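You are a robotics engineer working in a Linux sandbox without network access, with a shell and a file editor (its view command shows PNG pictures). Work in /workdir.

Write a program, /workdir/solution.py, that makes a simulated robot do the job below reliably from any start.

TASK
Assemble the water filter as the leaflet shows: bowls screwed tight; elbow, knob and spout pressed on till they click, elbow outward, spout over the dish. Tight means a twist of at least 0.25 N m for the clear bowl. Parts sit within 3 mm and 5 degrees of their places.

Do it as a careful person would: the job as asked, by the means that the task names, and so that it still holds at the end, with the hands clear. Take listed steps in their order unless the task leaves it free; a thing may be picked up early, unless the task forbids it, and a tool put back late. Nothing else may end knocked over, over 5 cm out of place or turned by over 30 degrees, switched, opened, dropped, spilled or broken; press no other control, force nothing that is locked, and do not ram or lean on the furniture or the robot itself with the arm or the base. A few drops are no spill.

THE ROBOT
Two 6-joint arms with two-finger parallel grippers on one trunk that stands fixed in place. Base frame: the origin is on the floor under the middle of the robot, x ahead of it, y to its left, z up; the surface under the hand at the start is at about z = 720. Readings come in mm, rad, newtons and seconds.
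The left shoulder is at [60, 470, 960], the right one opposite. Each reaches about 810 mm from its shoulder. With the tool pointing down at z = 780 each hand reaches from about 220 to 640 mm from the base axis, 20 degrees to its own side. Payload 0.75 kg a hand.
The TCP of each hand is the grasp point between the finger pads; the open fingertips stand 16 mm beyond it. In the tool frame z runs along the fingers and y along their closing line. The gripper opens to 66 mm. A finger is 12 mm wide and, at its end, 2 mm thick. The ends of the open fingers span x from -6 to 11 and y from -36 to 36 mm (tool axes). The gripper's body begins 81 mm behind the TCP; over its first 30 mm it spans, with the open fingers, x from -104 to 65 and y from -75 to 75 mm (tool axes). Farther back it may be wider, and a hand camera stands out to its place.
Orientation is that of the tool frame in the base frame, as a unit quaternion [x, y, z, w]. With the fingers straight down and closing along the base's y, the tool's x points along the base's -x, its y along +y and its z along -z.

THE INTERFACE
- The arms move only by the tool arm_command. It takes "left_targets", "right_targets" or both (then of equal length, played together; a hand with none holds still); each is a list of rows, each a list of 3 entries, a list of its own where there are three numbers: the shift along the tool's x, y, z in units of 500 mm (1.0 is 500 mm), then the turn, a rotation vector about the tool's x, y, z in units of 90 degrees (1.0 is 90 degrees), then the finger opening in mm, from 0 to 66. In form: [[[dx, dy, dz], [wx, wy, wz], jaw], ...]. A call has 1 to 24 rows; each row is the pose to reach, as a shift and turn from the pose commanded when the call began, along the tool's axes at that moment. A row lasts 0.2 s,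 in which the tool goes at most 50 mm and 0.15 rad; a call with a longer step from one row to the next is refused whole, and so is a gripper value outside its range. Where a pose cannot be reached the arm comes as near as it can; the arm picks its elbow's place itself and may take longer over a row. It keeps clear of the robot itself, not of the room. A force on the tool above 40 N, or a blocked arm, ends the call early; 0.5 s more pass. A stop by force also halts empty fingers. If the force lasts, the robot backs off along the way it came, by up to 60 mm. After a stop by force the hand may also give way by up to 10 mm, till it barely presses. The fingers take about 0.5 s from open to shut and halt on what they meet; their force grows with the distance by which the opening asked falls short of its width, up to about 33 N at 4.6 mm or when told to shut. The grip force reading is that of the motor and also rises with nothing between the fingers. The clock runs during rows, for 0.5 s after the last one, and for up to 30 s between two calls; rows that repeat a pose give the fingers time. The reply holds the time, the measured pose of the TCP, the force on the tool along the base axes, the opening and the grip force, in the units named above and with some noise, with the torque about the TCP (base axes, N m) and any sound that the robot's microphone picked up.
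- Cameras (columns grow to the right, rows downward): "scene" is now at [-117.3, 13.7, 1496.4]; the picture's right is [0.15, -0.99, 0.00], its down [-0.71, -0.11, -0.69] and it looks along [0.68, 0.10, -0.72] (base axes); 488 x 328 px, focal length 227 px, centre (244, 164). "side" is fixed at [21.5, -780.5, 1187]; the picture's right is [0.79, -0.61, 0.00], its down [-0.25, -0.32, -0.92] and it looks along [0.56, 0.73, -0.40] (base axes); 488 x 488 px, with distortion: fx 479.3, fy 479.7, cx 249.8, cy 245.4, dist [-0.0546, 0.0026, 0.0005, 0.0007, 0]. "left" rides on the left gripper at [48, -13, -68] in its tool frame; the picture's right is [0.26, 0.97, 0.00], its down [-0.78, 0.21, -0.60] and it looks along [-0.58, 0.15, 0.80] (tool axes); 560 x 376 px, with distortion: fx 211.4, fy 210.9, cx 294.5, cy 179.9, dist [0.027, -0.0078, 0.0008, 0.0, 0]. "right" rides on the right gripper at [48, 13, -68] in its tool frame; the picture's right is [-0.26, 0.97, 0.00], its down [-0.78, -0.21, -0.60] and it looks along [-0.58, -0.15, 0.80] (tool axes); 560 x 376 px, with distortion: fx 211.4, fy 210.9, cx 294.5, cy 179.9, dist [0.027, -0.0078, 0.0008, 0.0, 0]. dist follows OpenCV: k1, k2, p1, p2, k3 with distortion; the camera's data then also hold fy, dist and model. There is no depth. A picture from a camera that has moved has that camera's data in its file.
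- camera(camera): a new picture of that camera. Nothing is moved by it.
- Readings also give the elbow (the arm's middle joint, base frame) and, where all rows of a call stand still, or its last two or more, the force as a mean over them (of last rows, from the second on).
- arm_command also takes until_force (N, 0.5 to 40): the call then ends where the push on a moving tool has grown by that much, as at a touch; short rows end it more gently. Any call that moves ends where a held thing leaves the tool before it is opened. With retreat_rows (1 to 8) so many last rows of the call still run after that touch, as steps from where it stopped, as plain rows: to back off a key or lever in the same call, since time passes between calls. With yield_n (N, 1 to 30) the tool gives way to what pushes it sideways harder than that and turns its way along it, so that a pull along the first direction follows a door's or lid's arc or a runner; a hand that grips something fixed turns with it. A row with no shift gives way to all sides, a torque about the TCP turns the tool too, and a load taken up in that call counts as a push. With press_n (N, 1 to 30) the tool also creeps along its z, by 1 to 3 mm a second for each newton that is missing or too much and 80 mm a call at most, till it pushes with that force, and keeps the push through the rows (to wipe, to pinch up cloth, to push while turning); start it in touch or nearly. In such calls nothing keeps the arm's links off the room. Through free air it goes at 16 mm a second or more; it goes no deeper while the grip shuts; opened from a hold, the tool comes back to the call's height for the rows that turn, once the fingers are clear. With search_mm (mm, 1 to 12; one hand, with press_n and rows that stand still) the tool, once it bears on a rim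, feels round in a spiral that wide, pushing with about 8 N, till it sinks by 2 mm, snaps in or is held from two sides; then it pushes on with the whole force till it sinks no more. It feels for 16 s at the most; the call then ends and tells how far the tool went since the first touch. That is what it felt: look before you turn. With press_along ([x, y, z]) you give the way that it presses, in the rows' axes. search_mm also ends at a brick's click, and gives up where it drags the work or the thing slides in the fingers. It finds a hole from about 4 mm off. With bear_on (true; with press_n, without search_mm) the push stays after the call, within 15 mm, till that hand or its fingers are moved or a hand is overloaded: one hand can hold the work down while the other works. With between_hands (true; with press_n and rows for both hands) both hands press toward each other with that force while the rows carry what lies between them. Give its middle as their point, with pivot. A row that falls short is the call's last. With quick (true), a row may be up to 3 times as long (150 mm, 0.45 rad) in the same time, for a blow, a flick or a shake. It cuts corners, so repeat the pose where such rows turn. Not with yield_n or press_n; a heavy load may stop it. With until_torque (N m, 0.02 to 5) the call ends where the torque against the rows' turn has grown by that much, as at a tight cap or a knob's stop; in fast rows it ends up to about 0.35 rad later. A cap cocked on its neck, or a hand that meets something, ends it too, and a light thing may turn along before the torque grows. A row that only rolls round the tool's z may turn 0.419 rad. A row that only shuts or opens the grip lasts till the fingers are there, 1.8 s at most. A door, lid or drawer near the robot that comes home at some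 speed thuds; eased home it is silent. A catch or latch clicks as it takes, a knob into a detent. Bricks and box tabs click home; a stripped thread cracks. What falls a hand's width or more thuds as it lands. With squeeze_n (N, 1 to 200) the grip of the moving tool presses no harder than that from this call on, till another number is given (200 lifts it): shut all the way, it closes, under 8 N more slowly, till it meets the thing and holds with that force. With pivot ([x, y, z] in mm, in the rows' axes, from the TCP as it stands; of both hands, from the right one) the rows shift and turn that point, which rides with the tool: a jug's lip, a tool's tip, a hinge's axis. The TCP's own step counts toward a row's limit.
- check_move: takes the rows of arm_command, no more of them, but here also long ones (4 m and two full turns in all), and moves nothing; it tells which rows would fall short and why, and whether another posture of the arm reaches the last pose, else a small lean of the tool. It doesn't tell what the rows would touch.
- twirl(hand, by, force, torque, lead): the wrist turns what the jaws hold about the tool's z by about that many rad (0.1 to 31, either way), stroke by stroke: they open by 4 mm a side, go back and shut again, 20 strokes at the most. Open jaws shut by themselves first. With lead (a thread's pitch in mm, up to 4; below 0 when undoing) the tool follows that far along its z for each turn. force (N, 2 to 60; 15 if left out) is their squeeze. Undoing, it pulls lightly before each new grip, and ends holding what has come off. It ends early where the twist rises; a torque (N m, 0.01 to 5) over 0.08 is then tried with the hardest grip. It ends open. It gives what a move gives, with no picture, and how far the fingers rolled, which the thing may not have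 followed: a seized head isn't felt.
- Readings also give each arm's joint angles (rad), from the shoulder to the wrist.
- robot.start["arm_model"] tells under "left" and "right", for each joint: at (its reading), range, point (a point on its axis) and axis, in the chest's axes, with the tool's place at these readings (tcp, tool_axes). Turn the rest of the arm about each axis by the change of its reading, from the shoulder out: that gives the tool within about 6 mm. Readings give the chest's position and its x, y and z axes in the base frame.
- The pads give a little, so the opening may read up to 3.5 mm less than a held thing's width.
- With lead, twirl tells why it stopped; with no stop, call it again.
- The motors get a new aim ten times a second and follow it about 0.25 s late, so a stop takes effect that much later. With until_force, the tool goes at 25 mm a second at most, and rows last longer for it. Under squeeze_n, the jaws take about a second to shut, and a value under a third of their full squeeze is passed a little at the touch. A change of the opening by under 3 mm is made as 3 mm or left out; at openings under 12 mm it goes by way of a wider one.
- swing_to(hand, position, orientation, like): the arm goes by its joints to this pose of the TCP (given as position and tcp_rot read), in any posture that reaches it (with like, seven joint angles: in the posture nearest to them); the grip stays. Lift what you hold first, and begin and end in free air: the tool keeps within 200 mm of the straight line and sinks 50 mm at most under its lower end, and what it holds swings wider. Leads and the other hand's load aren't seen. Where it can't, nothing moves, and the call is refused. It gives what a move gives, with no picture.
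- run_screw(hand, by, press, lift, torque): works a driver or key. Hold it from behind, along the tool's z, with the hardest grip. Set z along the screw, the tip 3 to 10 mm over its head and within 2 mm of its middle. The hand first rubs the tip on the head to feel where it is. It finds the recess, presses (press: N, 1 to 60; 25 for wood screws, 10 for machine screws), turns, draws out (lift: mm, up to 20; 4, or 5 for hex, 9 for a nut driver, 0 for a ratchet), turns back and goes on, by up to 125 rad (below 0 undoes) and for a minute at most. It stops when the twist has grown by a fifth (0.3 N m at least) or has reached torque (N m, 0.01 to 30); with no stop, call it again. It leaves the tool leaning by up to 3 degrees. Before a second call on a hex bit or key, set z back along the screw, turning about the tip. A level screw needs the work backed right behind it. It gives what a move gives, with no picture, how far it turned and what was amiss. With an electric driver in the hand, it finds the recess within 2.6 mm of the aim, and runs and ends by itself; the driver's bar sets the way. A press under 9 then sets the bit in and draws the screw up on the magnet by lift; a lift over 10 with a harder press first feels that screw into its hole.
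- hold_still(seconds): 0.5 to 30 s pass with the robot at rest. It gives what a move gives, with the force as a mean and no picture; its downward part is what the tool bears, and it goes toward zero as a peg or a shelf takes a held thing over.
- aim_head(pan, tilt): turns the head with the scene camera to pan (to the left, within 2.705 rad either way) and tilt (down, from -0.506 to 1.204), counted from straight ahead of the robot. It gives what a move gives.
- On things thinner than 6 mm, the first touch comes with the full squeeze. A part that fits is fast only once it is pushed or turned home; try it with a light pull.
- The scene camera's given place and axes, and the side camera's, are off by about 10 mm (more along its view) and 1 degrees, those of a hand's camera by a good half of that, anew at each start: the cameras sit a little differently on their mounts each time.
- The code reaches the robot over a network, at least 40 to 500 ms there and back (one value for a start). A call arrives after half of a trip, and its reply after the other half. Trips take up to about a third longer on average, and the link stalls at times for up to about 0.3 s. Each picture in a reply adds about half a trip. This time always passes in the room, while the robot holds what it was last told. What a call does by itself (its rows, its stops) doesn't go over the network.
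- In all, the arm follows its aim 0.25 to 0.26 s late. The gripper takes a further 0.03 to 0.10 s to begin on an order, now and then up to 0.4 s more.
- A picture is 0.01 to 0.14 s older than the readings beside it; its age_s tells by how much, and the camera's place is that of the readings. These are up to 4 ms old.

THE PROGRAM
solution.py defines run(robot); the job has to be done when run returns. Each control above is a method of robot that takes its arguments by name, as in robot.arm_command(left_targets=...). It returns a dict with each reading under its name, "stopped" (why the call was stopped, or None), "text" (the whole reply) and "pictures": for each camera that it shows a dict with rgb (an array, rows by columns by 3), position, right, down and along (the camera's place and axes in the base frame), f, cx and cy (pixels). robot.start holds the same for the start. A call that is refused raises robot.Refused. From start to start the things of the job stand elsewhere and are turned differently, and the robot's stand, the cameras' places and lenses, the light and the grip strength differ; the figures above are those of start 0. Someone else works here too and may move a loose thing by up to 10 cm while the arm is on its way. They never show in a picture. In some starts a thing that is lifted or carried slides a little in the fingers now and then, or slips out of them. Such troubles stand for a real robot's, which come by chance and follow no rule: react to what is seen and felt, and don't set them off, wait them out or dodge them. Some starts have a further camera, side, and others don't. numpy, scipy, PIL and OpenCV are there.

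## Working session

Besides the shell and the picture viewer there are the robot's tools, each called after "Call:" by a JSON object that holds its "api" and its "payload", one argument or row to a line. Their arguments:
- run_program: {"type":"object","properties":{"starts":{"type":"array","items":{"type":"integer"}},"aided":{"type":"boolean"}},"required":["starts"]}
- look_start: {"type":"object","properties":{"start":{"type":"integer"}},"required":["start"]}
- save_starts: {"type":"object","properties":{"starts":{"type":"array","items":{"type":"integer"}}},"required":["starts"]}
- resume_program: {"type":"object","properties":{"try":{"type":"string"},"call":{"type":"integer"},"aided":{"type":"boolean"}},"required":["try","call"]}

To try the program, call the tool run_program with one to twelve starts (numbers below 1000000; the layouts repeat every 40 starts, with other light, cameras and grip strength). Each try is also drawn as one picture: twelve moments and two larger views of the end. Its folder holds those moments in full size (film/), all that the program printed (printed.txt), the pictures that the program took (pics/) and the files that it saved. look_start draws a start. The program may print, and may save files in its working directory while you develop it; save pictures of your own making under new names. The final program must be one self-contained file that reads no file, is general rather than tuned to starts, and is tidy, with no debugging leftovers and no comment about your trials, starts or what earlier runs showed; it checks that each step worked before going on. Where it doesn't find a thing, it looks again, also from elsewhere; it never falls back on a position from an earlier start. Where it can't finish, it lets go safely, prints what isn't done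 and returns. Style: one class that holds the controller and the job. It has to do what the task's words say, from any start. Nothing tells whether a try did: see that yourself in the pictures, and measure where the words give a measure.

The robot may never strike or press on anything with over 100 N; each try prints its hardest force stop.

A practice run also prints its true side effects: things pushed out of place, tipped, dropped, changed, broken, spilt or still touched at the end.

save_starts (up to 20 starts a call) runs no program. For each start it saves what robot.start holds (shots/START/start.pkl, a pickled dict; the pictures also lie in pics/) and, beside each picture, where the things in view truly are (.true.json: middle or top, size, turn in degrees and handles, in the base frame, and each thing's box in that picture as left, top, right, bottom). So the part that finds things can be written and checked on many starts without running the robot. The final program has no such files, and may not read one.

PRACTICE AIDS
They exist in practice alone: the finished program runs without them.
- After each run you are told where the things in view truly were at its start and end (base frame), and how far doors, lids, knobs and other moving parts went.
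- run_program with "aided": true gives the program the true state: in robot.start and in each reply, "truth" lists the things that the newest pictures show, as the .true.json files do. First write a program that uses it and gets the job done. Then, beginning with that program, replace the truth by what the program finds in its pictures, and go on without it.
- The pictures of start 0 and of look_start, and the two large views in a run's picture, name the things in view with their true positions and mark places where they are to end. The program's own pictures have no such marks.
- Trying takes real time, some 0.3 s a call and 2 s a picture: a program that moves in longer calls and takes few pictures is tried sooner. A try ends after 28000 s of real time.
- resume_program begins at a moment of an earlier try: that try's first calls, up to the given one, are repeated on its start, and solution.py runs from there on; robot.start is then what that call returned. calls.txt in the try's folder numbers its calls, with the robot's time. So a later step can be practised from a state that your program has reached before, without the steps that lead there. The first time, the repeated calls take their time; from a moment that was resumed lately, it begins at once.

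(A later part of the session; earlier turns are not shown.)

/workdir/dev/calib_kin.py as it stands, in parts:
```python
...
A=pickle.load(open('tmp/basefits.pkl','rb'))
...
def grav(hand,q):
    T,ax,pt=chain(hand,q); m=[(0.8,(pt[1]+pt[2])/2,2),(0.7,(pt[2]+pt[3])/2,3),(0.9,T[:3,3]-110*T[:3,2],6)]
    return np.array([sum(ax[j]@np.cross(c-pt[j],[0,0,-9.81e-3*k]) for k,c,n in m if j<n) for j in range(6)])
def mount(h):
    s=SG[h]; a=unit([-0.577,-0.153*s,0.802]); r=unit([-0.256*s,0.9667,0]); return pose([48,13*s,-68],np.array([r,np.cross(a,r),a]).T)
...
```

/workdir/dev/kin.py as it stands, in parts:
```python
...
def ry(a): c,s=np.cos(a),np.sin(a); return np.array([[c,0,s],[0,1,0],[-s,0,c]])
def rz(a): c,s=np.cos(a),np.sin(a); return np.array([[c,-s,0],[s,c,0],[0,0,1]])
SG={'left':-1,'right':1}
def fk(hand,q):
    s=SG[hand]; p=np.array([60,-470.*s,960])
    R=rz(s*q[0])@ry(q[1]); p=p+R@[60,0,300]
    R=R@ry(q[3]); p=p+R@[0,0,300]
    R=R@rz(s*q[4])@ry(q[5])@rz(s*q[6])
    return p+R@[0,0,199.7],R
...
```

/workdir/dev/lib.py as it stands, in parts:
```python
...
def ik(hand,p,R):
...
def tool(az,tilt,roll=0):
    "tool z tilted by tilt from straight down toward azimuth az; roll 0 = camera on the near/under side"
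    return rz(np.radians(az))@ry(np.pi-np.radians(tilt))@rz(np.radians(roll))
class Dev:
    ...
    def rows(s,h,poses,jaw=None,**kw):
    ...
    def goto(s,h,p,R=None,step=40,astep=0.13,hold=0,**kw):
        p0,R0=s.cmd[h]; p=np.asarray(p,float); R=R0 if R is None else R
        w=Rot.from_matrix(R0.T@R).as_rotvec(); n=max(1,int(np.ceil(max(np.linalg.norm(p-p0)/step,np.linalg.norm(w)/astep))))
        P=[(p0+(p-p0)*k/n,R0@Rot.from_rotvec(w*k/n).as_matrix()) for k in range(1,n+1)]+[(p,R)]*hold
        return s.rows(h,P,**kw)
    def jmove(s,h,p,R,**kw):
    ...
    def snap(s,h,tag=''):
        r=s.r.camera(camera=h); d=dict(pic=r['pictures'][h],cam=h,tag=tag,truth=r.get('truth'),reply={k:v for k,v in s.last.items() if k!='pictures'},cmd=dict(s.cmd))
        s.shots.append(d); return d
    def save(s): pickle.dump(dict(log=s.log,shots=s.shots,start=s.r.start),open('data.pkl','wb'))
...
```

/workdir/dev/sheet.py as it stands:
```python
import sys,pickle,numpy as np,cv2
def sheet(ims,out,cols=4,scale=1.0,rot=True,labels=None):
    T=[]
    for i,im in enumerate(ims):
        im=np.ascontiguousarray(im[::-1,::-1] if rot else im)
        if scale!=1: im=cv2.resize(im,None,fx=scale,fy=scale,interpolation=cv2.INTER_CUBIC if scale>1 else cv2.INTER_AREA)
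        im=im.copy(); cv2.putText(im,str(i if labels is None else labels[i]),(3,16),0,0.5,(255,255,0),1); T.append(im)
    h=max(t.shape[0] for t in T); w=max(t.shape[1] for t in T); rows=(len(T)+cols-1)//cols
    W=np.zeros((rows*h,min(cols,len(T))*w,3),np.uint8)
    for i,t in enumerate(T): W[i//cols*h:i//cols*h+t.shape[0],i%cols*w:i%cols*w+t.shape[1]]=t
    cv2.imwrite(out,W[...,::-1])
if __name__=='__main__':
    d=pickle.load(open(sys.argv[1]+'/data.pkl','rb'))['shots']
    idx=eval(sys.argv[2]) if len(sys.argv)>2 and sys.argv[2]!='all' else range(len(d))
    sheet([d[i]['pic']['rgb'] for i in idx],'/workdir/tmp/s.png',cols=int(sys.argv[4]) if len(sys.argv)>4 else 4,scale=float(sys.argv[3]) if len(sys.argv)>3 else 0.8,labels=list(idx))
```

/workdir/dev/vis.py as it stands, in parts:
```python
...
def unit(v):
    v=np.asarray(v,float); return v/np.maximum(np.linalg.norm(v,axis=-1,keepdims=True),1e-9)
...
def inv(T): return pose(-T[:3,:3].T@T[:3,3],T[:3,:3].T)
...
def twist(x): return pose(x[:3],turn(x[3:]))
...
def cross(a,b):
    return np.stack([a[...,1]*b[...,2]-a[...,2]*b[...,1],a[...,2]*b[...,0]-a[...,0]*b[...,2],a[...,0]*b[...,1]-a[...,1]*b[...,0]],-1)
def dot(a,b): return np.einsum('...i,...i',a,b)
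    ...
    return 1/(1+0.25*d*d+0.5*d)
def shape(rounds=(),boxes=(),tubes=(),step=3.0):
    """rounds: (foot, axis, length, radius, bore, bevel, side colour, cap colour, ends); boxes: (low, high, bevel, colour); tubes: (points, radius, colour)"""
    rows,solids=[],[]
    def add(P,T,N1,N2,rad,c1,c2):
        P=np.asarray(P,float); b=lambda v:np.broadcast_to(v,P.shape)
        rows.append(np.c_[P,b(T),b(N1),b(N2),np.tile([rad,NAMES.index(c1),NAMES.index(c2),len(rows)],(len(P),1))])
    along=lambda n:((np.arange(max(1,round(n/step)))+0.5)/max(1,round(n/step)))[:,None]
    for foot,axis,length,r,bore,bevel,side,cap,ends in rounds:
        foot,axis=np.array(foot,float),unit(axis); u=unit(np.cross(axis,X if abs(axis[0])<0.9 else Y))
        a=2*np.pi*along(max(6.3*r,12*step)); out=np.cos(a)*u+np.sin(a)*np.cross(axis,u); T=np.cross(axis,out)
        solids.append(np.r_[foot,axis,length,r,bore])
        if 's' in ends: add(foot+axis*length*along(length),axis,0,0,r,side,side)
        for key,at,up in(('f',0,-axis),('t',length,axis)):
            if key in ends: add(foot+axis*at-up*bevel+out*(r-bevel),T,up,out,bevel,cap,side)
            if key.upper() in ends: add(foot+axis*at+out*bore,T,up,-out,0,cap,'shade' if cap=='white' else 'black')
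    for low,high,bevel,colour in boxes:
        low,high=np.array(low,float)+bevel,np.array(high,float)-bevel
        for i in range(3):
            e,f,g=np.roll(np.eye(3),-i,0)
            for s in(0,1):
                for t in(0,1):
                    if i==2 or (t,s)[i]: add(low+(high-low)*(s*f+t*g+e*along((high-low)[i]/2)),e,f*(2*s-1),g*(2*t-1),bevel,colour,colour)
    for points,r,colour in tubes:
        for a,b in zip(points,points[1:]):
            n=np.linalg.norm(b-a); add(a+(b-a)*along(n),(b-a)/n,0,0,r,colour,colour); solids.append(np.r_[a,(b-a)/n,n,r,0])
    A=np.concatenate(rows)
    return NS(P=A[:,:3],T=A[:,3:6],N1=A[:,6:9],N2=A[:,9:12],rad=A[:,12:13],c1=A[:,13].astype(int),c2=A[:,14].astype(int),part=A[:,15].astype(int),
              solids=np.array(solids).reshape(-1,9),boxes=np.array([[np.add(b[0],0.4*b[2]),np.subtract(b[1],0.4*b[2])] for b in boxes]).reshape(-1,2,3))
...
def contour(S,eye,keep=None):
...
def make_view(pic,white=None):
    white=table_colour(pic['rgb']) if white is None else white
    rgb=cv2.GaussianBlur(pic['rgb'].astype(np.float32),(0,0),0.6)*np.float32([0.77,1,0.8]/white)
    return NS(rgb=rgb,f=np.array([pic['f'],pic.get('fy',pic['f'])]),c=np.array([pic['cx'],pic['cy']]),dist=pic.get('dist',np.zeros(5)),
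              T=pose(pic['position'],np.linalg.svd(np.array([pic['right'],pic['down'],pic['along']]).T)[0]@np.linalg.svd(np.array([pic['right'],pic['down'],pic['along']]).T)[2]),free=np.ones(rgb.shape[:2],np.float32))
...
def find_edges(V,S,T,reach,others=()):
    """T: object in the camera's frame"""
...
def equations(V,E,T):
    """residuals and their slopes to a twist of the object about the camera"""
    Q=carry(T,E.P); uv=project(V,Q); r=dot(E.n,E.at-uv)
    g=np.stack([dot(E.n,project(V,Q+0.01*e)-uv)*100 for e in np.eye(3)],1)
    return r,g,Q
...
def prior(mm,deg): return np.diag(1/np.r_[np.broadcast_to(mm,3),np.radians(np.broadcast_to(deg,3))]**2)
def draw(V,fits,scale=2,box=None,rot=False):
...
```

```bash
cd /workdir; head -26 runs/007_start6/printed.txt | cut -c1-110
cat > solution.py <<'E'
import sys; sys.path.insert(0,'/workdir/dev')
from lib import *
def run(robot):
    D=Dev(robot); np.set_printoptions(precision=1,suppress=True,linewidth=200); J=[0,1,3,4,5,6]; rng=np.random.default_rng(1)
    for h in SG:
        p=np.array([430,-400.*SG[h],960]); R=tool(0,-15)
        D.last=robot.swing_to(hand=h,position=p.tolist(),orientation=Rot.from_matrix(R).as_quat().tolist()); D.cmd[h]=(p,R)
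        D.log.append(dict(hand=h,cmd=(p,R),kw='swing',reply={k:v for k,v in D.last.items() if k!='pictures'}))
        for j in(66,50,35,20,8,0,66):
            D.goto(h,p,R,jaw=j,hold=3); D.snap(h,j)
    for h in SG:
      s=-SG[h]
      for p,R in((np.array([450,200*s,900.]),tool(0,0)),(np.array([480,0,900.]),tool(-45*s,35)),(np.array([300,400*s,900.]),tool(0,0,60))):
        D.jmove(h,p,R); q0=min(ik(h,p,R),key=lambda q:abs(q[4]))
        for i in range(14):
            q=q0+rng.normal(0,1,7)*[0.012,0.015,0,0.015,0.01,0.01,0.01]; D.goto(h,*fk(h,q),hold=1,step=[45,10,4][i%3])
        for amp in(1,1,-1):
            D.goto(h,*fk(h,q0+rng.normal(0,1,7)*0.02))
            P=[fk(h,q0+amp*(1-k/16)*(-1)**(k//2)*np.array([.01,-.022,0,.022,.01,.01,.01])) for k in range(0,16)]+[fk(h,q0)]*2
            D.goto(h,*P[0]); D.rows(h,P); D.log[-1]['kw']='dither'
      D.jmove(h,np.array([300,450*s,1000.]),tool(0,0))
    D.save()
E
```

```text
0 [ 0.5 -4.3 24.1  0.  -0.  -5.5] [-3.4, 2.5, 0.9] [-0.02, 0.04, -0.03]
0.005 [ 0.5 -4.3 24.1  5.   3.   0.5] [-2.7, 2.9, -0.8] [-0.05, -0.03, -0.05]
0.01 [ 8.5 -4.3 22.1  5.   9.   5.5] [0.0, 0.9, -0.4] [0.0, -0.09, -0.06]
0.015 [ 8.5 -4.3 22.1 12.  10.  10.5] [2.1, -1.1, 0.9] [0.02, -0.06, -0.08]
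0.02 [15.5 -4.3 26.1 17.  19.  15.5] [2.8, -1.1, -1.1] [-0.09, -0.05, -0.03]
0.025 [21.5 -4.3 27.1 23.  26.  17.5] [2.2, -1.9, -0.2] [0.02, -0.05, -0.07]
0.03 [28.5 -0.3 33.1 24.  26.  24.5] [4.5, -2.8, 0.2] [-0.01, -0.04, -0.07]
0.035 [31.5  1.7 36.1 30.  35.  29.5] [3.9, -3.4, -0.5] [0.0, -0.04, -0.05]
0.04 [36.5  8.7 41.1 37.  45.  36.5] [3.1, -2.4, -1.6] [0.01, 0.0, -0.09]
0.035 [36.5  8.7 41.1 37.  40.  36.5] [0.2, -0.2, -0.9] [0.01, 0.05, 0.04]
0.03 [35.5  8.7 41.1 33.  28.  36.5] [0.4, -0.4, -0.6] [0.02, 0.06, 0.04]
0.025 [28.5  8.7 41.1 24.  28.  26.5] [-2.4, 1.0, -0.5] [0.0, 0.03, 0.03]
0.02 [21.5  8.7 38.1 24.  21.  21.5] [-2.9, 2.0, -1.1] [0.0, 0.02, 0.05]
0.015 [21.5  8.7 33.1 17.  16.  21.5] [-4.7, 2.7, 0.2] [-0.02, 0.07, 0.02]
0.01 [14.5 -2.3 22.1 14.  16.  17.5] [-4.1, 1.1, 0.1] [-0.02, 0.04, 0.04]
0.005 [10.5 -4.3 19.1  7.   7.   7.5] [-3.1, 1.5, 1.0] [-0.03, 0.03, 0.05]
0 [ 3.5 -9.3 13.1  5.   5.   3.5] [-4.0, 2.1, -0.1] [-0.05, -0.02, 0.04]
-0.005 [ -1.5 -12.3  13.1  -2.   -7.    1.5] [-3.1, 2.6, -0.5] [-0.01, 0.06, 0.04]
-0.01 [ -6.5 -18.3   8.1  -5.  -11.  -10.5] [-3.8, 2.3, -0.2] [0.01, 0.06, 0.06]
-0.015 [-12.5 -25.3   3.1  -9.  -14.  -10.5] [-2.9, 1.6, -0.4] [0.01, 0.03, 0.08]
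-0.02 [-15.5 -30.3  -1.9 -16.  -21.  -15.5] [-3.7, 1.6, -0.8] [-0.02, 0.04, 0.06]
0.02 [ 19.5 -19.3  13.1  19.   19.   15.5] [5.1, -3.5, -0.3] [0.04, -0.04, -0.03]
-0.02 [-19.5 -33.3  -5.9 -16.  -18.  -13.5] [-3.9, 2.5, -0.1] [0.02, 0.06, 0.09]
-0.02 [-19.5 -33.3  -5.9 -16.  -19.  -13.5] [-3.4, 2.2, -0.1] [0.02, 0.04, 0.08]
0.05 [48.5 16.7 48.1 47.  49.  43.5] [2.5, -1.9, -0.4] [-0.04, -0.03, -0.08]
-0.05 [-48.5 -72.3 -50.9 -49.  -44.  -46.5] [-3.3, 1.6, -0.8] [0.0, 0.06, 0.05]
```

Call:
{"api": "run_program", "payload": {
  "starts": [6,22,13],
  "aided": true
}}

```text
start 6: the program ran to its end; ended at 324 s after 176 calls; force stops 0; side effects: none; picture: runs/008_start6/film.png
truly, at the start (base frame, mm): red seal ring middle [313.0, 86.0, 734.0], turned -88.0 degrees; sediment candle middle [305.0, 180.0, 767.0], turned 35.0 degrees; red seal ring middle [314.0, -10.0, 734.0], turned -90.0 degrees; carbon candle middle [298.0, 343.0, 767.0], turned 97.0 degrees; red seal ring middle [314.0, -97.0, 734.0], turned -90.0 degrees; ceramic candle middle [560.0, 60.0, 767.0], turned 51.0 degrees; drip dish middle [685.0, -366.0, 732.0], turned 93.0 degrees; drip grid middle [298.0, -214.0, 727.0], turned -160.0 degrees; clear bowl middle [394.0, 267.0, 748.0], turned 76.0 degrees; clear bowl middle [516.0, 355.0, 748.0], turned 128.0 degrees; clear bowl middle [591.0, 219.0, 748.0], turned 80.0 degrees; blue inlet elbow middle [544.0, -44.0, 729.0], turned 159.0 degrees; green knob middle [509.0, -206.0, 730.0], turned -91.0 degrees; chrome spout middle [425.0, -384.0, 730.0], turned -7.0 degrees; filter base middle [425.0, -48.0, 746.0], turned -90.0 degrees
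truly, at the end (base frame, mm): red seal ring middle [313.0, 86.0, 734.0], turned -88.0 degrees; sediment candle middle [305.0, 180.0, 767.0], turned 35.0 degrees; red seal ring middle [314.0, -10.0, 734.0], turned -90.0 degrees; carbon candle middle [298.0, 343.0, 767.0], turned 97.0 degrees; red seal ring middle [314.0, -97.0, 734.0], turned -90.0 degrees; ceramic candle middle [560.0, 60.0, 767.0], turned 51.0 degrees; drip dish middle [685.0, -366.0, 732.0], turned 93.0 degrees; drip grid middle [298.0, -214.0, 727.0], turned -160.0 degrees; clear bowl middle [394.0, 267.0, 748.0], turned 76.0 degrees; clear bowl middle [516.0, 355.0, 748.0], turned 128.0 degrees; clear bowl middle [591.0, 219.0, 748.0], turned 80.0 degrees; blue inlet elbow middle [544.0, -44.0, 729.0], turned 159.0 degrees; green knob middle [509.0, -206.0, 730.0], turned -91.0 degrees; chrome spout middle [425.0, -384.0, 730.0], turned -7.0 degrees

start 22: the program ran to its end; ended at 273 s after 176 calls; force stops 0; side effects: none; picture: runs/008_start22/film.png
truly, at the start (base frame, mm): red seal ring middle [268.0, 182.0, 734.0], turned -89.0 degrees; sediment candle middle [536.0, 495.0, 767.0], turned 127.0 degrees; red seal ring middle [262.0, 94.0, 734.0], turned -89.0 degrees; carbon candle middle [313.0, 448.0, 767.0], turned -134.0 degrees; red seal ring middle [260.0, 0.0, 734.0], turned -89.0 degrees; ceramic candle middle [286.0, 336.0, 767.0], turned 158.0 degrees; drip dish middle [542.0, -244.0, 732.0], turned 164.0 degrees; drip grid middle [260.0, -131.0, 727.0], turned 141.0 degrees; clear bowl middle [553.0, 374.0, 748.0], turned 113.0 degrees; clear bowl middle [415.0, 497.0, 748.0], turned 172.0 degrees; clear bowl middle [394.0, 380.0,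 748.0], turned -87.0 degrees; blue inlet elbow middle [378.0, -388.0, 729.0], turned -116.0 degrees; green knob middle [472.0, -66.0, 730.0], turned -116.0 degrees; chrome spout middle [266.0, -299.0, 730.0], turned 173.0 degrees; filter base middle [375.0, 52.0, 746.0], turned -90.0 degrees
truly, at the end (base frame, mm): red seal ring middle [268.0, 182.0, 734.0], turned -89.0 degrees; sediment candle middle [536.0, 495.0, 767.0], turned 127.0 degrees; red seal ring middle [262.0, 94.0, 734.0], turned -89.0 degrees; carbon candle middle [313.0, 448.0, 767.0], turned -134.0 degrees; red seal ring middle [260.0, 0.0, 734.0], turned -89.0 degrees; ceramic candle middle [286.0, 336.0, 767.0], turned 158.0 degrees; drip dish middle [542.0, -244.0, 732.0], turned 164.0 degrees; drip grid middle [260.0, -131.0, 727.0], turned 141.0 degrees; clear bowl middle [553.0, 374.0, 748.0], turned 113.0 degrees; clear bowl middle [415.0, 497.0, 748.0], turned 172.0 degrees; clear bowl middle [394.0, 380.0, 748.0], turned -87.0 degrees; blue inlet elbow middle [378.0, -388.0, 729.0], turned -116.0 degrees; green knob middle [472.0, -66.0, 730.0], turned -116.0 degrees; chrome spout middle [266.0, -299.0, 730.0], turned 173.0 degrees

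start 13: the program ran to its end; ended at 256 s after 176 calls; force stops 0; side effects: none; picture: runs/008_start13/film.png
truly, at the start (base frame, mm): red seal ring middle [311.0, 122.0, 734.0], turned -87.0 degrees; sediment candle middle [506.0, 316.0, 767.0], turned 17.0 degrees; red seal ring middle [314.0, 40.0, 734.0], turned -90.0 degrees; carbon candle middle [332.0, 357.0, 767.0], turned -40.0 degrees; red seal ring middle [316.0, -36.0, 734.0], turned -92.0 degrees; ceramic candle middle [586.0, 304.0, 767.0], turned 84.0 degrees; drip dish middle [339.0, -411.0, 732.0], turned 97.0 degrees; drip grid middle [298.0, -246.0, 727.0], turned 164.0 degrees; clear bowl middle [317.0, 218.0, 748.0], turned -122.0 degrees; clear bowl middle [436.0, 454.0, 748.0], turned -47.0 degrees; clear bowl middle [533.0, 46.0, 748.0], turned -106.0 degrees; blue inlet elbow middle [480.0, -327.0, 729.0], turned -135.0 degrees; green knob middle [278.0, -167.0, 730.0], turned 160.0 degrees; chrome spout middle [653.0, -401.0, 730.0], turned -31.0 degrees; filter base middle [425.0, 2.0, 746.0], turned -90.0 degrees; leaflet middle [693.0, 10.0, 853.0], turned -89.0 degrees
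truly, at the end (base frame, mm): red seal ring middle [311.0, 122.0, 734.0], turned -87.0 degrees; sediment candle middle [506.0, 316.0, 767.0], turned 17.0 degrees; red seal ring middle [314.0, 40.0, 734.0], turned -90.0 degrees; carbon candle middle [332.0, 357.0, 767.0], turned -40.0 degrees; red seal ring middle [316.0, -36.0, 734.0], turned -92.0 degrees; ceramic candle middle [586.0, 304.0, 767.0], turned 84.0 degrees; drip dish middle [339.0, -411.0, 732.0], turned 97.0 degrees; drip grid middle [298.0, -246.0, 727.0], turned 164.0 degrees; clear bowl middle [317.0, 218.0, 748.0], turned -122.0 degrees; clear bowl middle [436.0, 454.0, 748.0], turned -47.0 degrees; clear bowl middle [533.0, 46.0, 748.0], turned -106.0 degrees; blue inlet elbow middle [480.0, -327.0, 729.0], turned -135.0 degrees; green knob middle [278.0, -167.0, 730.0], turned 160.0 degrees; chrome spout middle [653.0, -401.0, 730.0], turned -31.0 degrees
```

```bash
cd /workdir; cat > tmp/z.py <<'E'
import sys,pickle; sys.path[:0]=['dev']
from calib_kin import grav
from lib import *
import cv2
np.set_printoptions(precision=1,suppress=True,linewidth=200); J=[0,1,3,4,5,6]
W=np.full((6*200,6*300,3),255,np.uint8); row=0
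for run in('008_start6','008_start22','008_start13'):
    L=pickle.load(open(f'runs/{run}/data.pkl','rb'))['log']
    for h in SG:
        prev=None; rec=[]
        for l in L:
            if l['hand']!=h: continue
            q=np.array(l['reply'][h+'_joint angles'])[J]; qc=min(ik(h,*l['cmd']),key=lambda x:np.abs(x[J]-q).sum())[J]
            if prev is not None: rec.append((qc-prev,qc-q,grav(h,q),l['kw']=='dither',q-prev))
            prev=q
        d,lag,g,di,mv=[np.array(x) for x in zip(*rec)]
        print(run,h,'dither lag mean',lag[di].mean(0)*1000,'sd',lag[di].std(0)*1000)
        for j in range(6):
            m=(np.abs(mv[:,j])>0.004)&~di; A=np.c_[np.ones(m.sum()),np.sign(mv[m,j]),g[m,j]*(j in(1,2))]; x=np.linalg.lstsq(A,lag[m,j]*1000,rcond=None)[0]
            print('   ',j,x,'res',(A@x-lag[m,j]*1000).std().round(1),end='')
            for a,b,c in zip(d[:,j],lag[:,j],di):
                cv2.circle(W,(int(j*300+150+np.clip(a*1000,-70,70)*2),int(row*200+100-b*3000)),2,(0,0,255) if c else (0,0,0),-1)
            cv2.line(W,(j*300,row*200+100),(j*300+290,row*200+100),(200,200,200)); cv2.line(W,(j*300+150,row*200),(j*300+150,row*200+190),(200,200,200))
        print(); row+=1
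cv2.imwrite('tmp/s.png',W)
E
python3 tmp/z.py
```

```text
008_start6 left dither lag mean [ -0.7 -18.3  -7.9  -0.2  -3.3   1.2] sd [1.6 5.7 4.2 3.2 4.  2.6]
    0 [0.3 2.7 0. ] res 3.6    1 [-1.1 11.7 -2.6] res 3.6    2 [ 7.5  8.3 -4.8] res 4.5    3 [0.5 1.1 0. ] res 3.6    4 [-3.   1.1  0. ] res 4.1    5 [2.9 4.8 0. ] res 5.6
008_start6 right dither lag mean [ -0.  -18.5  -5.3  -1.   -3.4   1.5] sd [1.1 7.2 2.4 4.5 3.2 3.6]
    0 [-0.4  5.2  0. ] res 2.1    1 [-2.6  9.2 -2.2] res 5.6    2 [12.   7.6 -5.2] res 4.1    3 [-0.2  1.9  0. ] res 3.3    4 [-2.9  1.3  0. ] res 4.2    5 [0.4 4.  0. ] res 5.3
008_start22 left dither lag mean [ -0.  -18.6  -6.8   0.   -1.8   2.2] sd [1.1 6.1 2.5 2.  3.3 2.4]
    0 [-0.3  3.6  0. ] res 1.6    1 [ 0.1 10.1 -2.7] res 2.9    2 [ 9.2  7.7 -5. ] res 2.9    3 [-0.1  1.9  0. ] res 2.8    4 [-2.6  2.4  0. ] res 3.8    5 [1.3 2.6 0. ] res 3.8
008_start22 right dither lag mean [ -0.3 -19.5  -5.5   0.9  -3.3  -1.3] sd [1.7 7.2 2.  3.6 3.1 2.4]
    0 [-0.2  4.   0. ] res 2.0    1 [ 0.9 12.  -3.1] res 4.0    2 [ 0.1  7.1 -1.7] res 3.3    3 [-0.3  1.7  0. ] res 3.0    4 [-3.   1.3  0. ] res 4.0    5 [0.6 5.  0. ] res 4.5
008_start13 left dither lag mean [ -0.3 -18.8  -7.2   1.4  -3.    1.9] sd [1.6 6.1 2.3 2.1 1.8 2.9]
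    0 [-0.7  4.6  0. ] res 2.0    1 [ 2.9 10.  -3.4] res 5.0    2 [10.8  5.8 -5.2] res 4.4    3 [-0.5  1.9  0. ] res 2.7    4 [-3.3  0.9  0. ] res 4.2    5 [0.1 4.4 0. ] res 4.1
008_start13 right dither lag mean [ -1.5 -19.3  -5.9  -0.7  -2.9   0.8] sd [1.8 6.4 1.8 2.1 4.5 2.8]
    0 [-0.2  5.   0. ] res 2.4    1 [ 1.2 11.2 -3.1] res 3.9    2 [ 2.5  7.4 -2.3] res 3.7    3 [-0.4  1.2  0. ] res 3.2    4 [-3.3  1.5  0. ] res 4.5    5 [0.4 1.8 0. ] res 3.9
```

View /workdir/tmp/s.png

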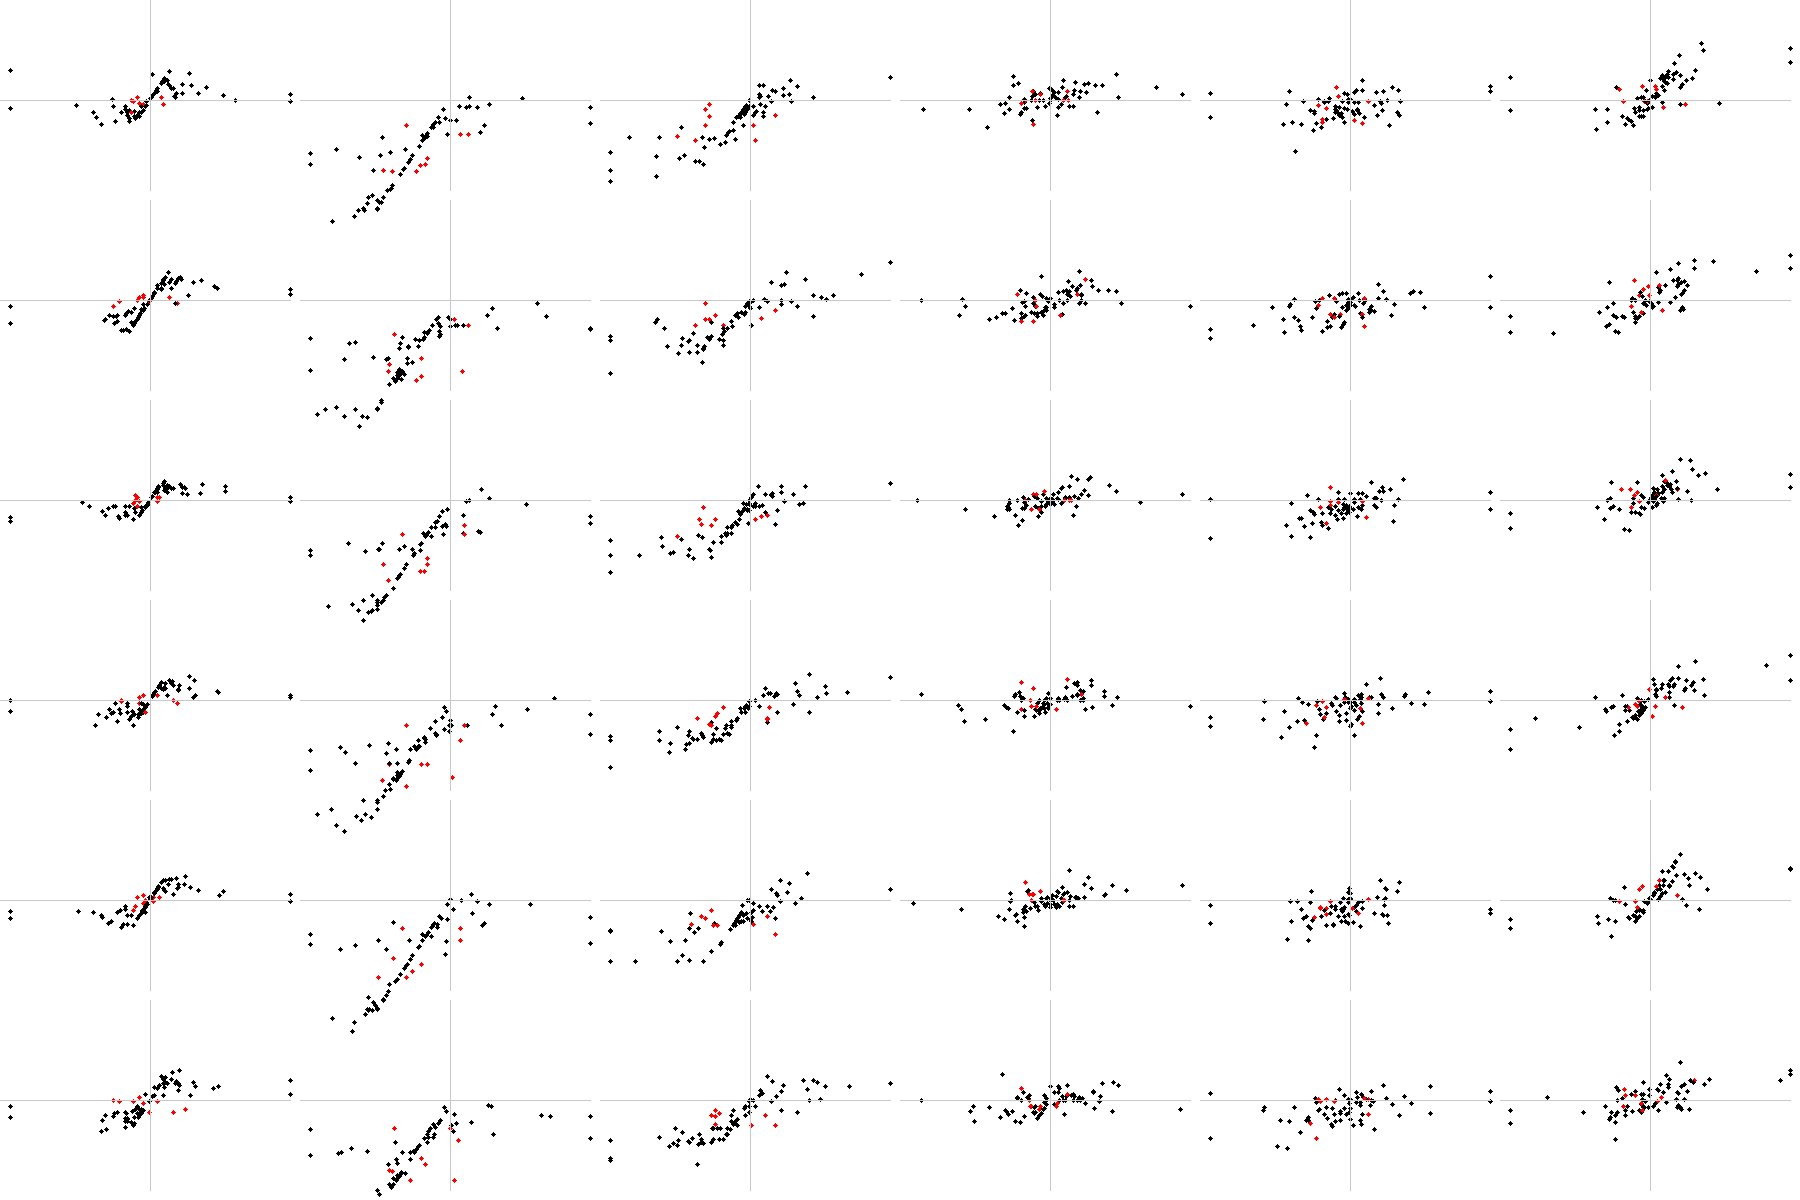

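```bash
cd /workdir
python3 - <<'E'
s=open('dev/vis.py').read()
s=s.replace("def shape(rounds=(),boxes=(),tubes=(),step=3.0):","def shape(rounds=(),boxes=(),tubes=(),lines=(),step=3.0):")
s=s.replace("    A=np.concatenate(rows)\n","    for a,b,out,count,colour in lines:\n        add(a+(b-a)*along(count*step),unit(b-a),out,out,0,colour,colour)\n    A=np.concatenate(rows)\n")
open('dev/vis.py','w').write(s)
E
cat > dev/calib_finger.py <<'E'
import sys,time,pickle; sys.path[:0]=['/workdir/dev']
from sheet import sheet
from calib_kin import mount,SG
from vis import *
np.set_printoptions(precision=2,suppress=True,linewidth=200)
def fshape(w,p):
    p=NS(**p); L=[]
    for s in(1,-1):
        m=np.array([1,s,1.]); A=np.array([p.xa,w/2+p.ya,16]); B=np.array([p.xb,w/2+p.yb,p.zb]); A0=np.array([p.xc,w/2+p.yc,16])
        L+=[((A+[p.ax*2,p.ay*2,-2])*m,(A+[p.ax*45,p.ay*45,-45])*m,X,30,'finger'),((B+[p.bx*2,p.by*2,-2])*m,(B+[p.bx*55,p.by*55,-55])*m,-Y*s,30,'finger'),((0.8*A0+0.2*B)*m,(0.2*A0+0.8*B)*m,Z,10,'finger')]
    return shape(lines=L)
p=dict(xa=6.,ya=2.,xb=-6.,yb=0.,zb=16.,xc=6.,yc=0.,ax=0.25,ay=0.4,bx=-0.2,by=0.)
sets=[]
for run in('008_start6','008_start22','008_start13'):
    D=pickle.load(open(f'runs/{run}/data.pkl','rb'))['shots']
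    for h in SG: sets.append(NS(name=run,h=h,V=[(make_view(x['pic']),x['reply'][h+'_width']) for x in D if x['cam']==h and x['tag']>10]))
for s in range(40):
    d=pickle.load(open(f'shots/{s}/start.pkl','rb'))
    for h in SG: sets.append(NS(name=s,h=h,V=[(make_view(d['pictures'][h]),65.9)]))
def step(S,p,reach,names=()):
    n=6+len(names); H=np.zeros((n,n)); b=np.zeros(n); P=prior([5,5,10],0.7); H[:6,:6]=P; b[:6]=-P@S.x; T=inv(mount(S.h)@twist(S.x)); hits=[]; S.F=[]
    for V,w in S.V:
        sh=fshape(w,p); E=find_edges(V,sh,T,reach); r,g,Q=equations(V,E,T); J=-np.c_[g,cross(Q,g)]
        if names: J=np.c_[J,np.stack([dot(g@T[:3,:3],contour(fshape(w,{**p,k:p[k]+0.001}),inv(T)[:3,3],E.keep).P-E.P)*1000 for k in names],1)]
        wt=E.w/(1+(r/(0.5*reach))**2)**2/(0.7+0.15*reach)**2; H+=(J.T*wt)@J; b+=(J.T*wt)@r; hits.append(np.mean((E.w>0)&(np.abs(r)<1.0))); S.F.append(NS(T=T,E=E))
    S.good=np.mean(hits); return H,b
for S in sets:
    S.x=np.zeros(6)
    for reach in(45,40,30,20,14,10): H,b=step(S,p,reach); S.x=S.x+np.linalg.solve(H,b)
names=['xa','ya','xb','xc','ax','ay','bx','by','zb','yb']
for it,reach in enumerate((12,10,8,6,4,3,3,2,2,2)):
    HH=np.diag([1,1,1,1,10,10,10,100,4,4.]); bb=np.zeros(len(names)); parts=[]
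    for S in sets:
        H,b=step(S,p,reach,names); Ai=np.linalg.inv(H[:6,:6]); parts.append((Ai,H[:6,6:],b[:6]))
        if it<4 or S.good>0.55: HH+=H[6:,6:]-H[6:,:6]@Ai@H[:6,6:]; bb+=b[6:]-H[6:,:6]@Ai@b[:6]
    d=np.linalg.solve(HH,bb); p={**p,**{k:p[k]+v for k,v in zip(names,d)}}
    for S,(Ai,C,b) in zip(sets,parts): S.x=S.x+Ai@(b-C@d)
    if it==4:
        for S in sets:
            S.x=np.zeros(6)
            for r_ in(45,40,30,20,14,10,6,4): H,b=step(S,p,r_); S.x=S.x+np.linalg.solve(H,b)
print({k:round(float(v),3) for k,v in p.items()},np.sqrt(np.diag(np.linalg.inv(HH))))
for S in sets[:6]: print(S.name,S.h,S.x*[1,1,1,100,100,100],round(S.good,2),np.sqrt(np.diag(np.linalg.inv(step(S,p,2)[0])))*[1,1,1,100,100,100])
G=np.array([S.x*[1,1,1,100,100,100] for S in sets if S.good>0.55]); print(len(G),G.mean(0),G.std(0),np.abs(G).max(0))
S=sets[1]; sheet([draw(S.V[i][0],[S.F[i]],2,(100,60,400,316)) for i in(0,3)]+[draw(S.V[0][0],[S.F[0]],2,(100,60,400,316)) for S in(sets[0],sets[6])],'tmp/s.png',cols=2,rot=False)
E
time python3 dev/calib_finger.py
```

```text
{'xa': 8.204, 'ya': 2.076, 'xb': -1.508, 'yb': -0.068, 'zb': 15.931, 'xc': 6.883, 'yc': 0.0, 'ax': 0.203, 'ay': 0.435, 'bx': -0.363, 'by': 0.101} [0.48 0.16 0.48 0.99 0.   0.01 0.   0.   0.16 0.04]
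008_start6 left [-2.49 -6.75  1.17 -0.01 -0.37 -0.52] 0.98 [0.16 0.11 0.1  0.15 0.17 0.07]
008_start6 right [-5.92 -0.3  19.78 -0.74 -0.57  0.73] 0.98 [0.09 0.06 0.06 0.11 0.12 0.04]
008_start22 left [ 1.68  2.82 13.17  0.82  1.16 -0.12] 0.98 [0.1  0.08 0.07 0.12 0.13 0.05]
008_start22 right [-2.24 -4.17 -7.34 -0.5   1.1   0.97] 0.96 [0.21 0.14 0.11 0.17 0.2  0.08]
008_start13 left [ 0.34 -2.05 25.14  0.61 -2.36  1.95] 0.33 [0.19 0.26 0.22 0.27 0.24 0.16]
008_start13 right [-2.1   1.   -3.07  0.03 -0.82  0.2 ] 0.98 [0.17 0.12 0.1  0.15 0.17 0.07]
84 [-0.18  0.04  0.07 -0.04  0.06  0.01] [3.43 3.26 7.16 0.59 0.59 0.6 ] [ 8.56  7.26 19.94  1.41  1.35  1.56]
real	0m12.032s
user	0m11.396s
sys	0m0.526s
```

View /workdir/tmp/s.png

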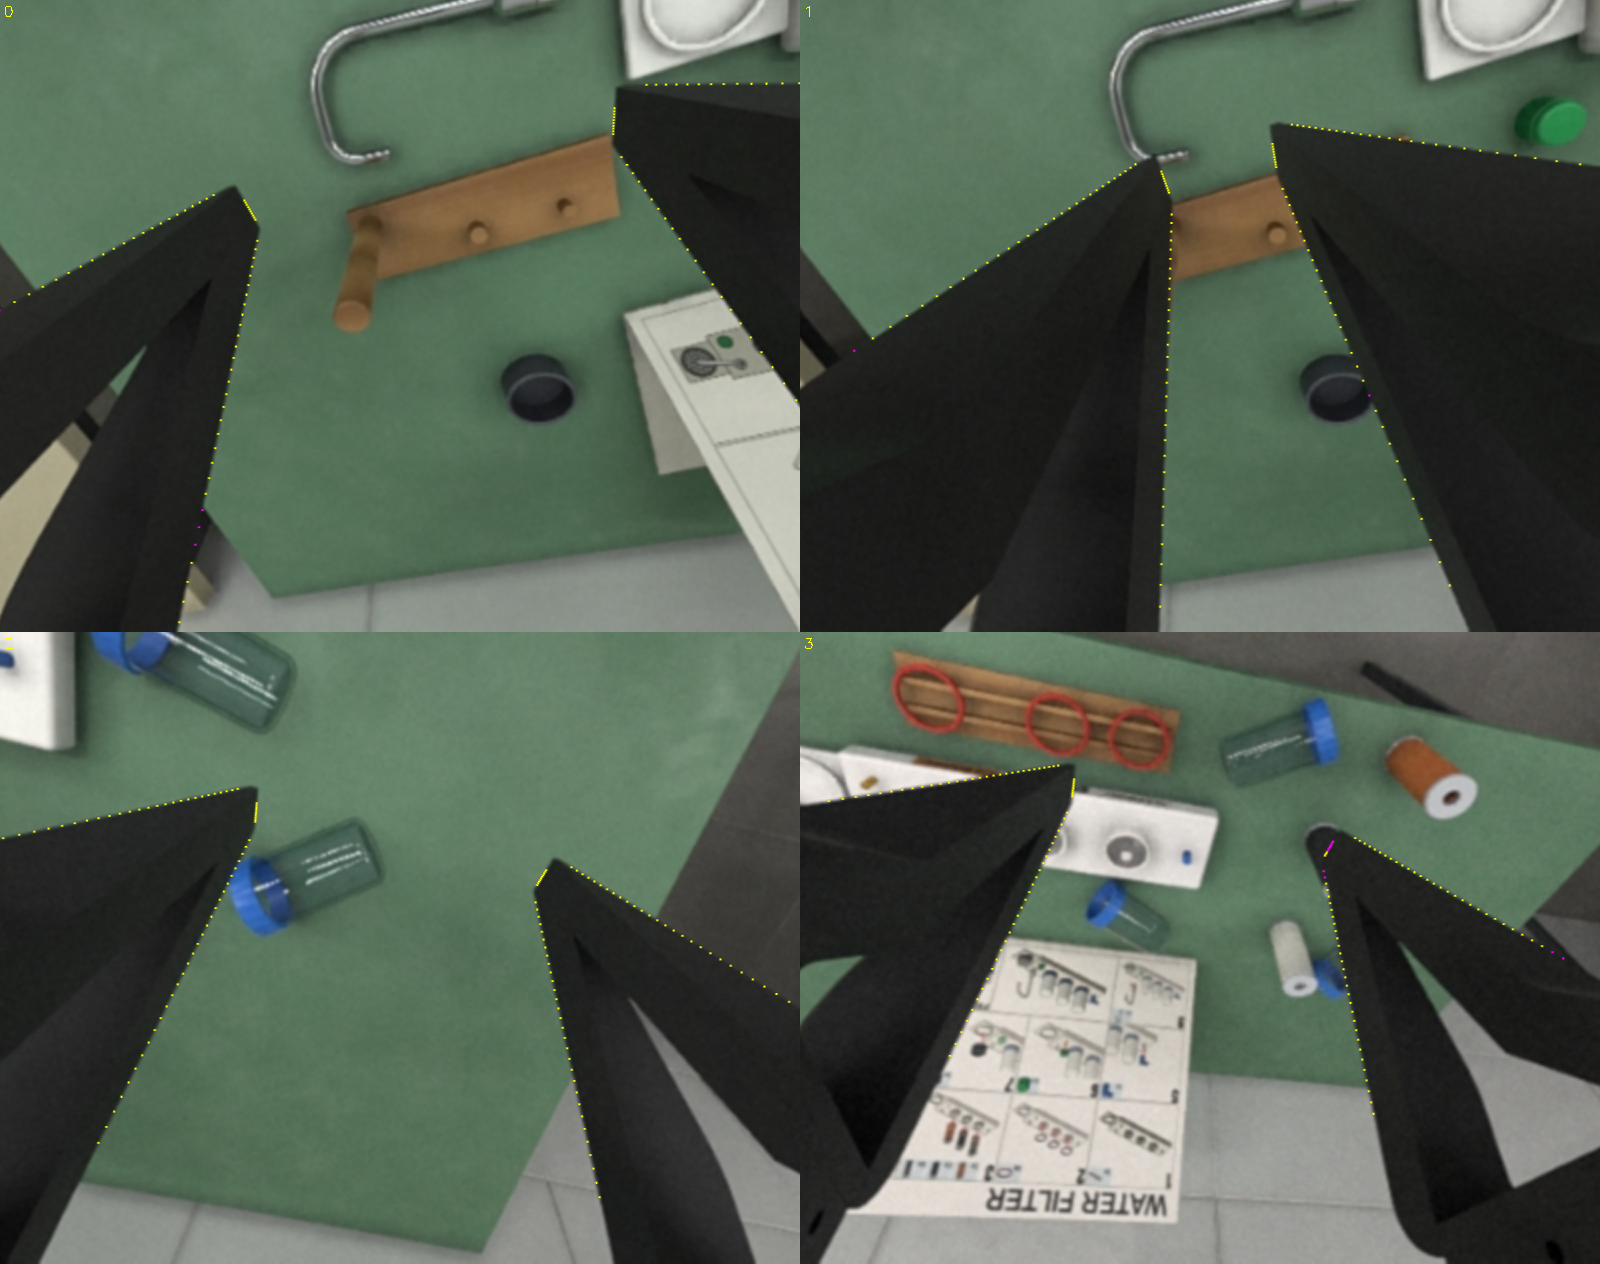

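```bash
cd /workdir
cat > tmp/z.py <<'E'
import sys,pickle; sys.path[:0]=['dev']
from kin import *
from scipy.optimize import least_squares
rec=[]
for run in('008_start6','008_start22','006_start13'):
    for l in pickle.load(open(f'runs/{run}/data.pkl','rb'))['log']:
        h=l['hand']; rec.append((h,np.array(l['reply'][h+'_joint angles']),np.array(l['reply'][h+'_position'])))
def f(x):
    o=[]
    for h,q,P in rec:
        s=SG[h]; p=np.array([60+x[4],-(470.+x[5])*s,960+x[6]])
        R=rz(s*q[0])@ry(q[1]); p=p+R@[60+x[0],0,300+x[1]]; R=R@ry(q[3]); p=p+R@[0,0,300+x[2]]; R=R@rz(s*q[4])@ry(q[5])@rz(s*q[6]); o.append(p+R@[x[7],0,199.7+x[3]]-P)
    return np.ravel(o)
r=least_squares(f,np.zeros(8)); print(r.x.round(2),r.fun.reshape(-1,3).std(0))
E
python3 tmp/z.py
```

```text
[-0.41 -0.    0.02  0.05 -0.04  0.04 -0.01 -0.06] [0.27680419 0.2720391  0.3201369 ]
```

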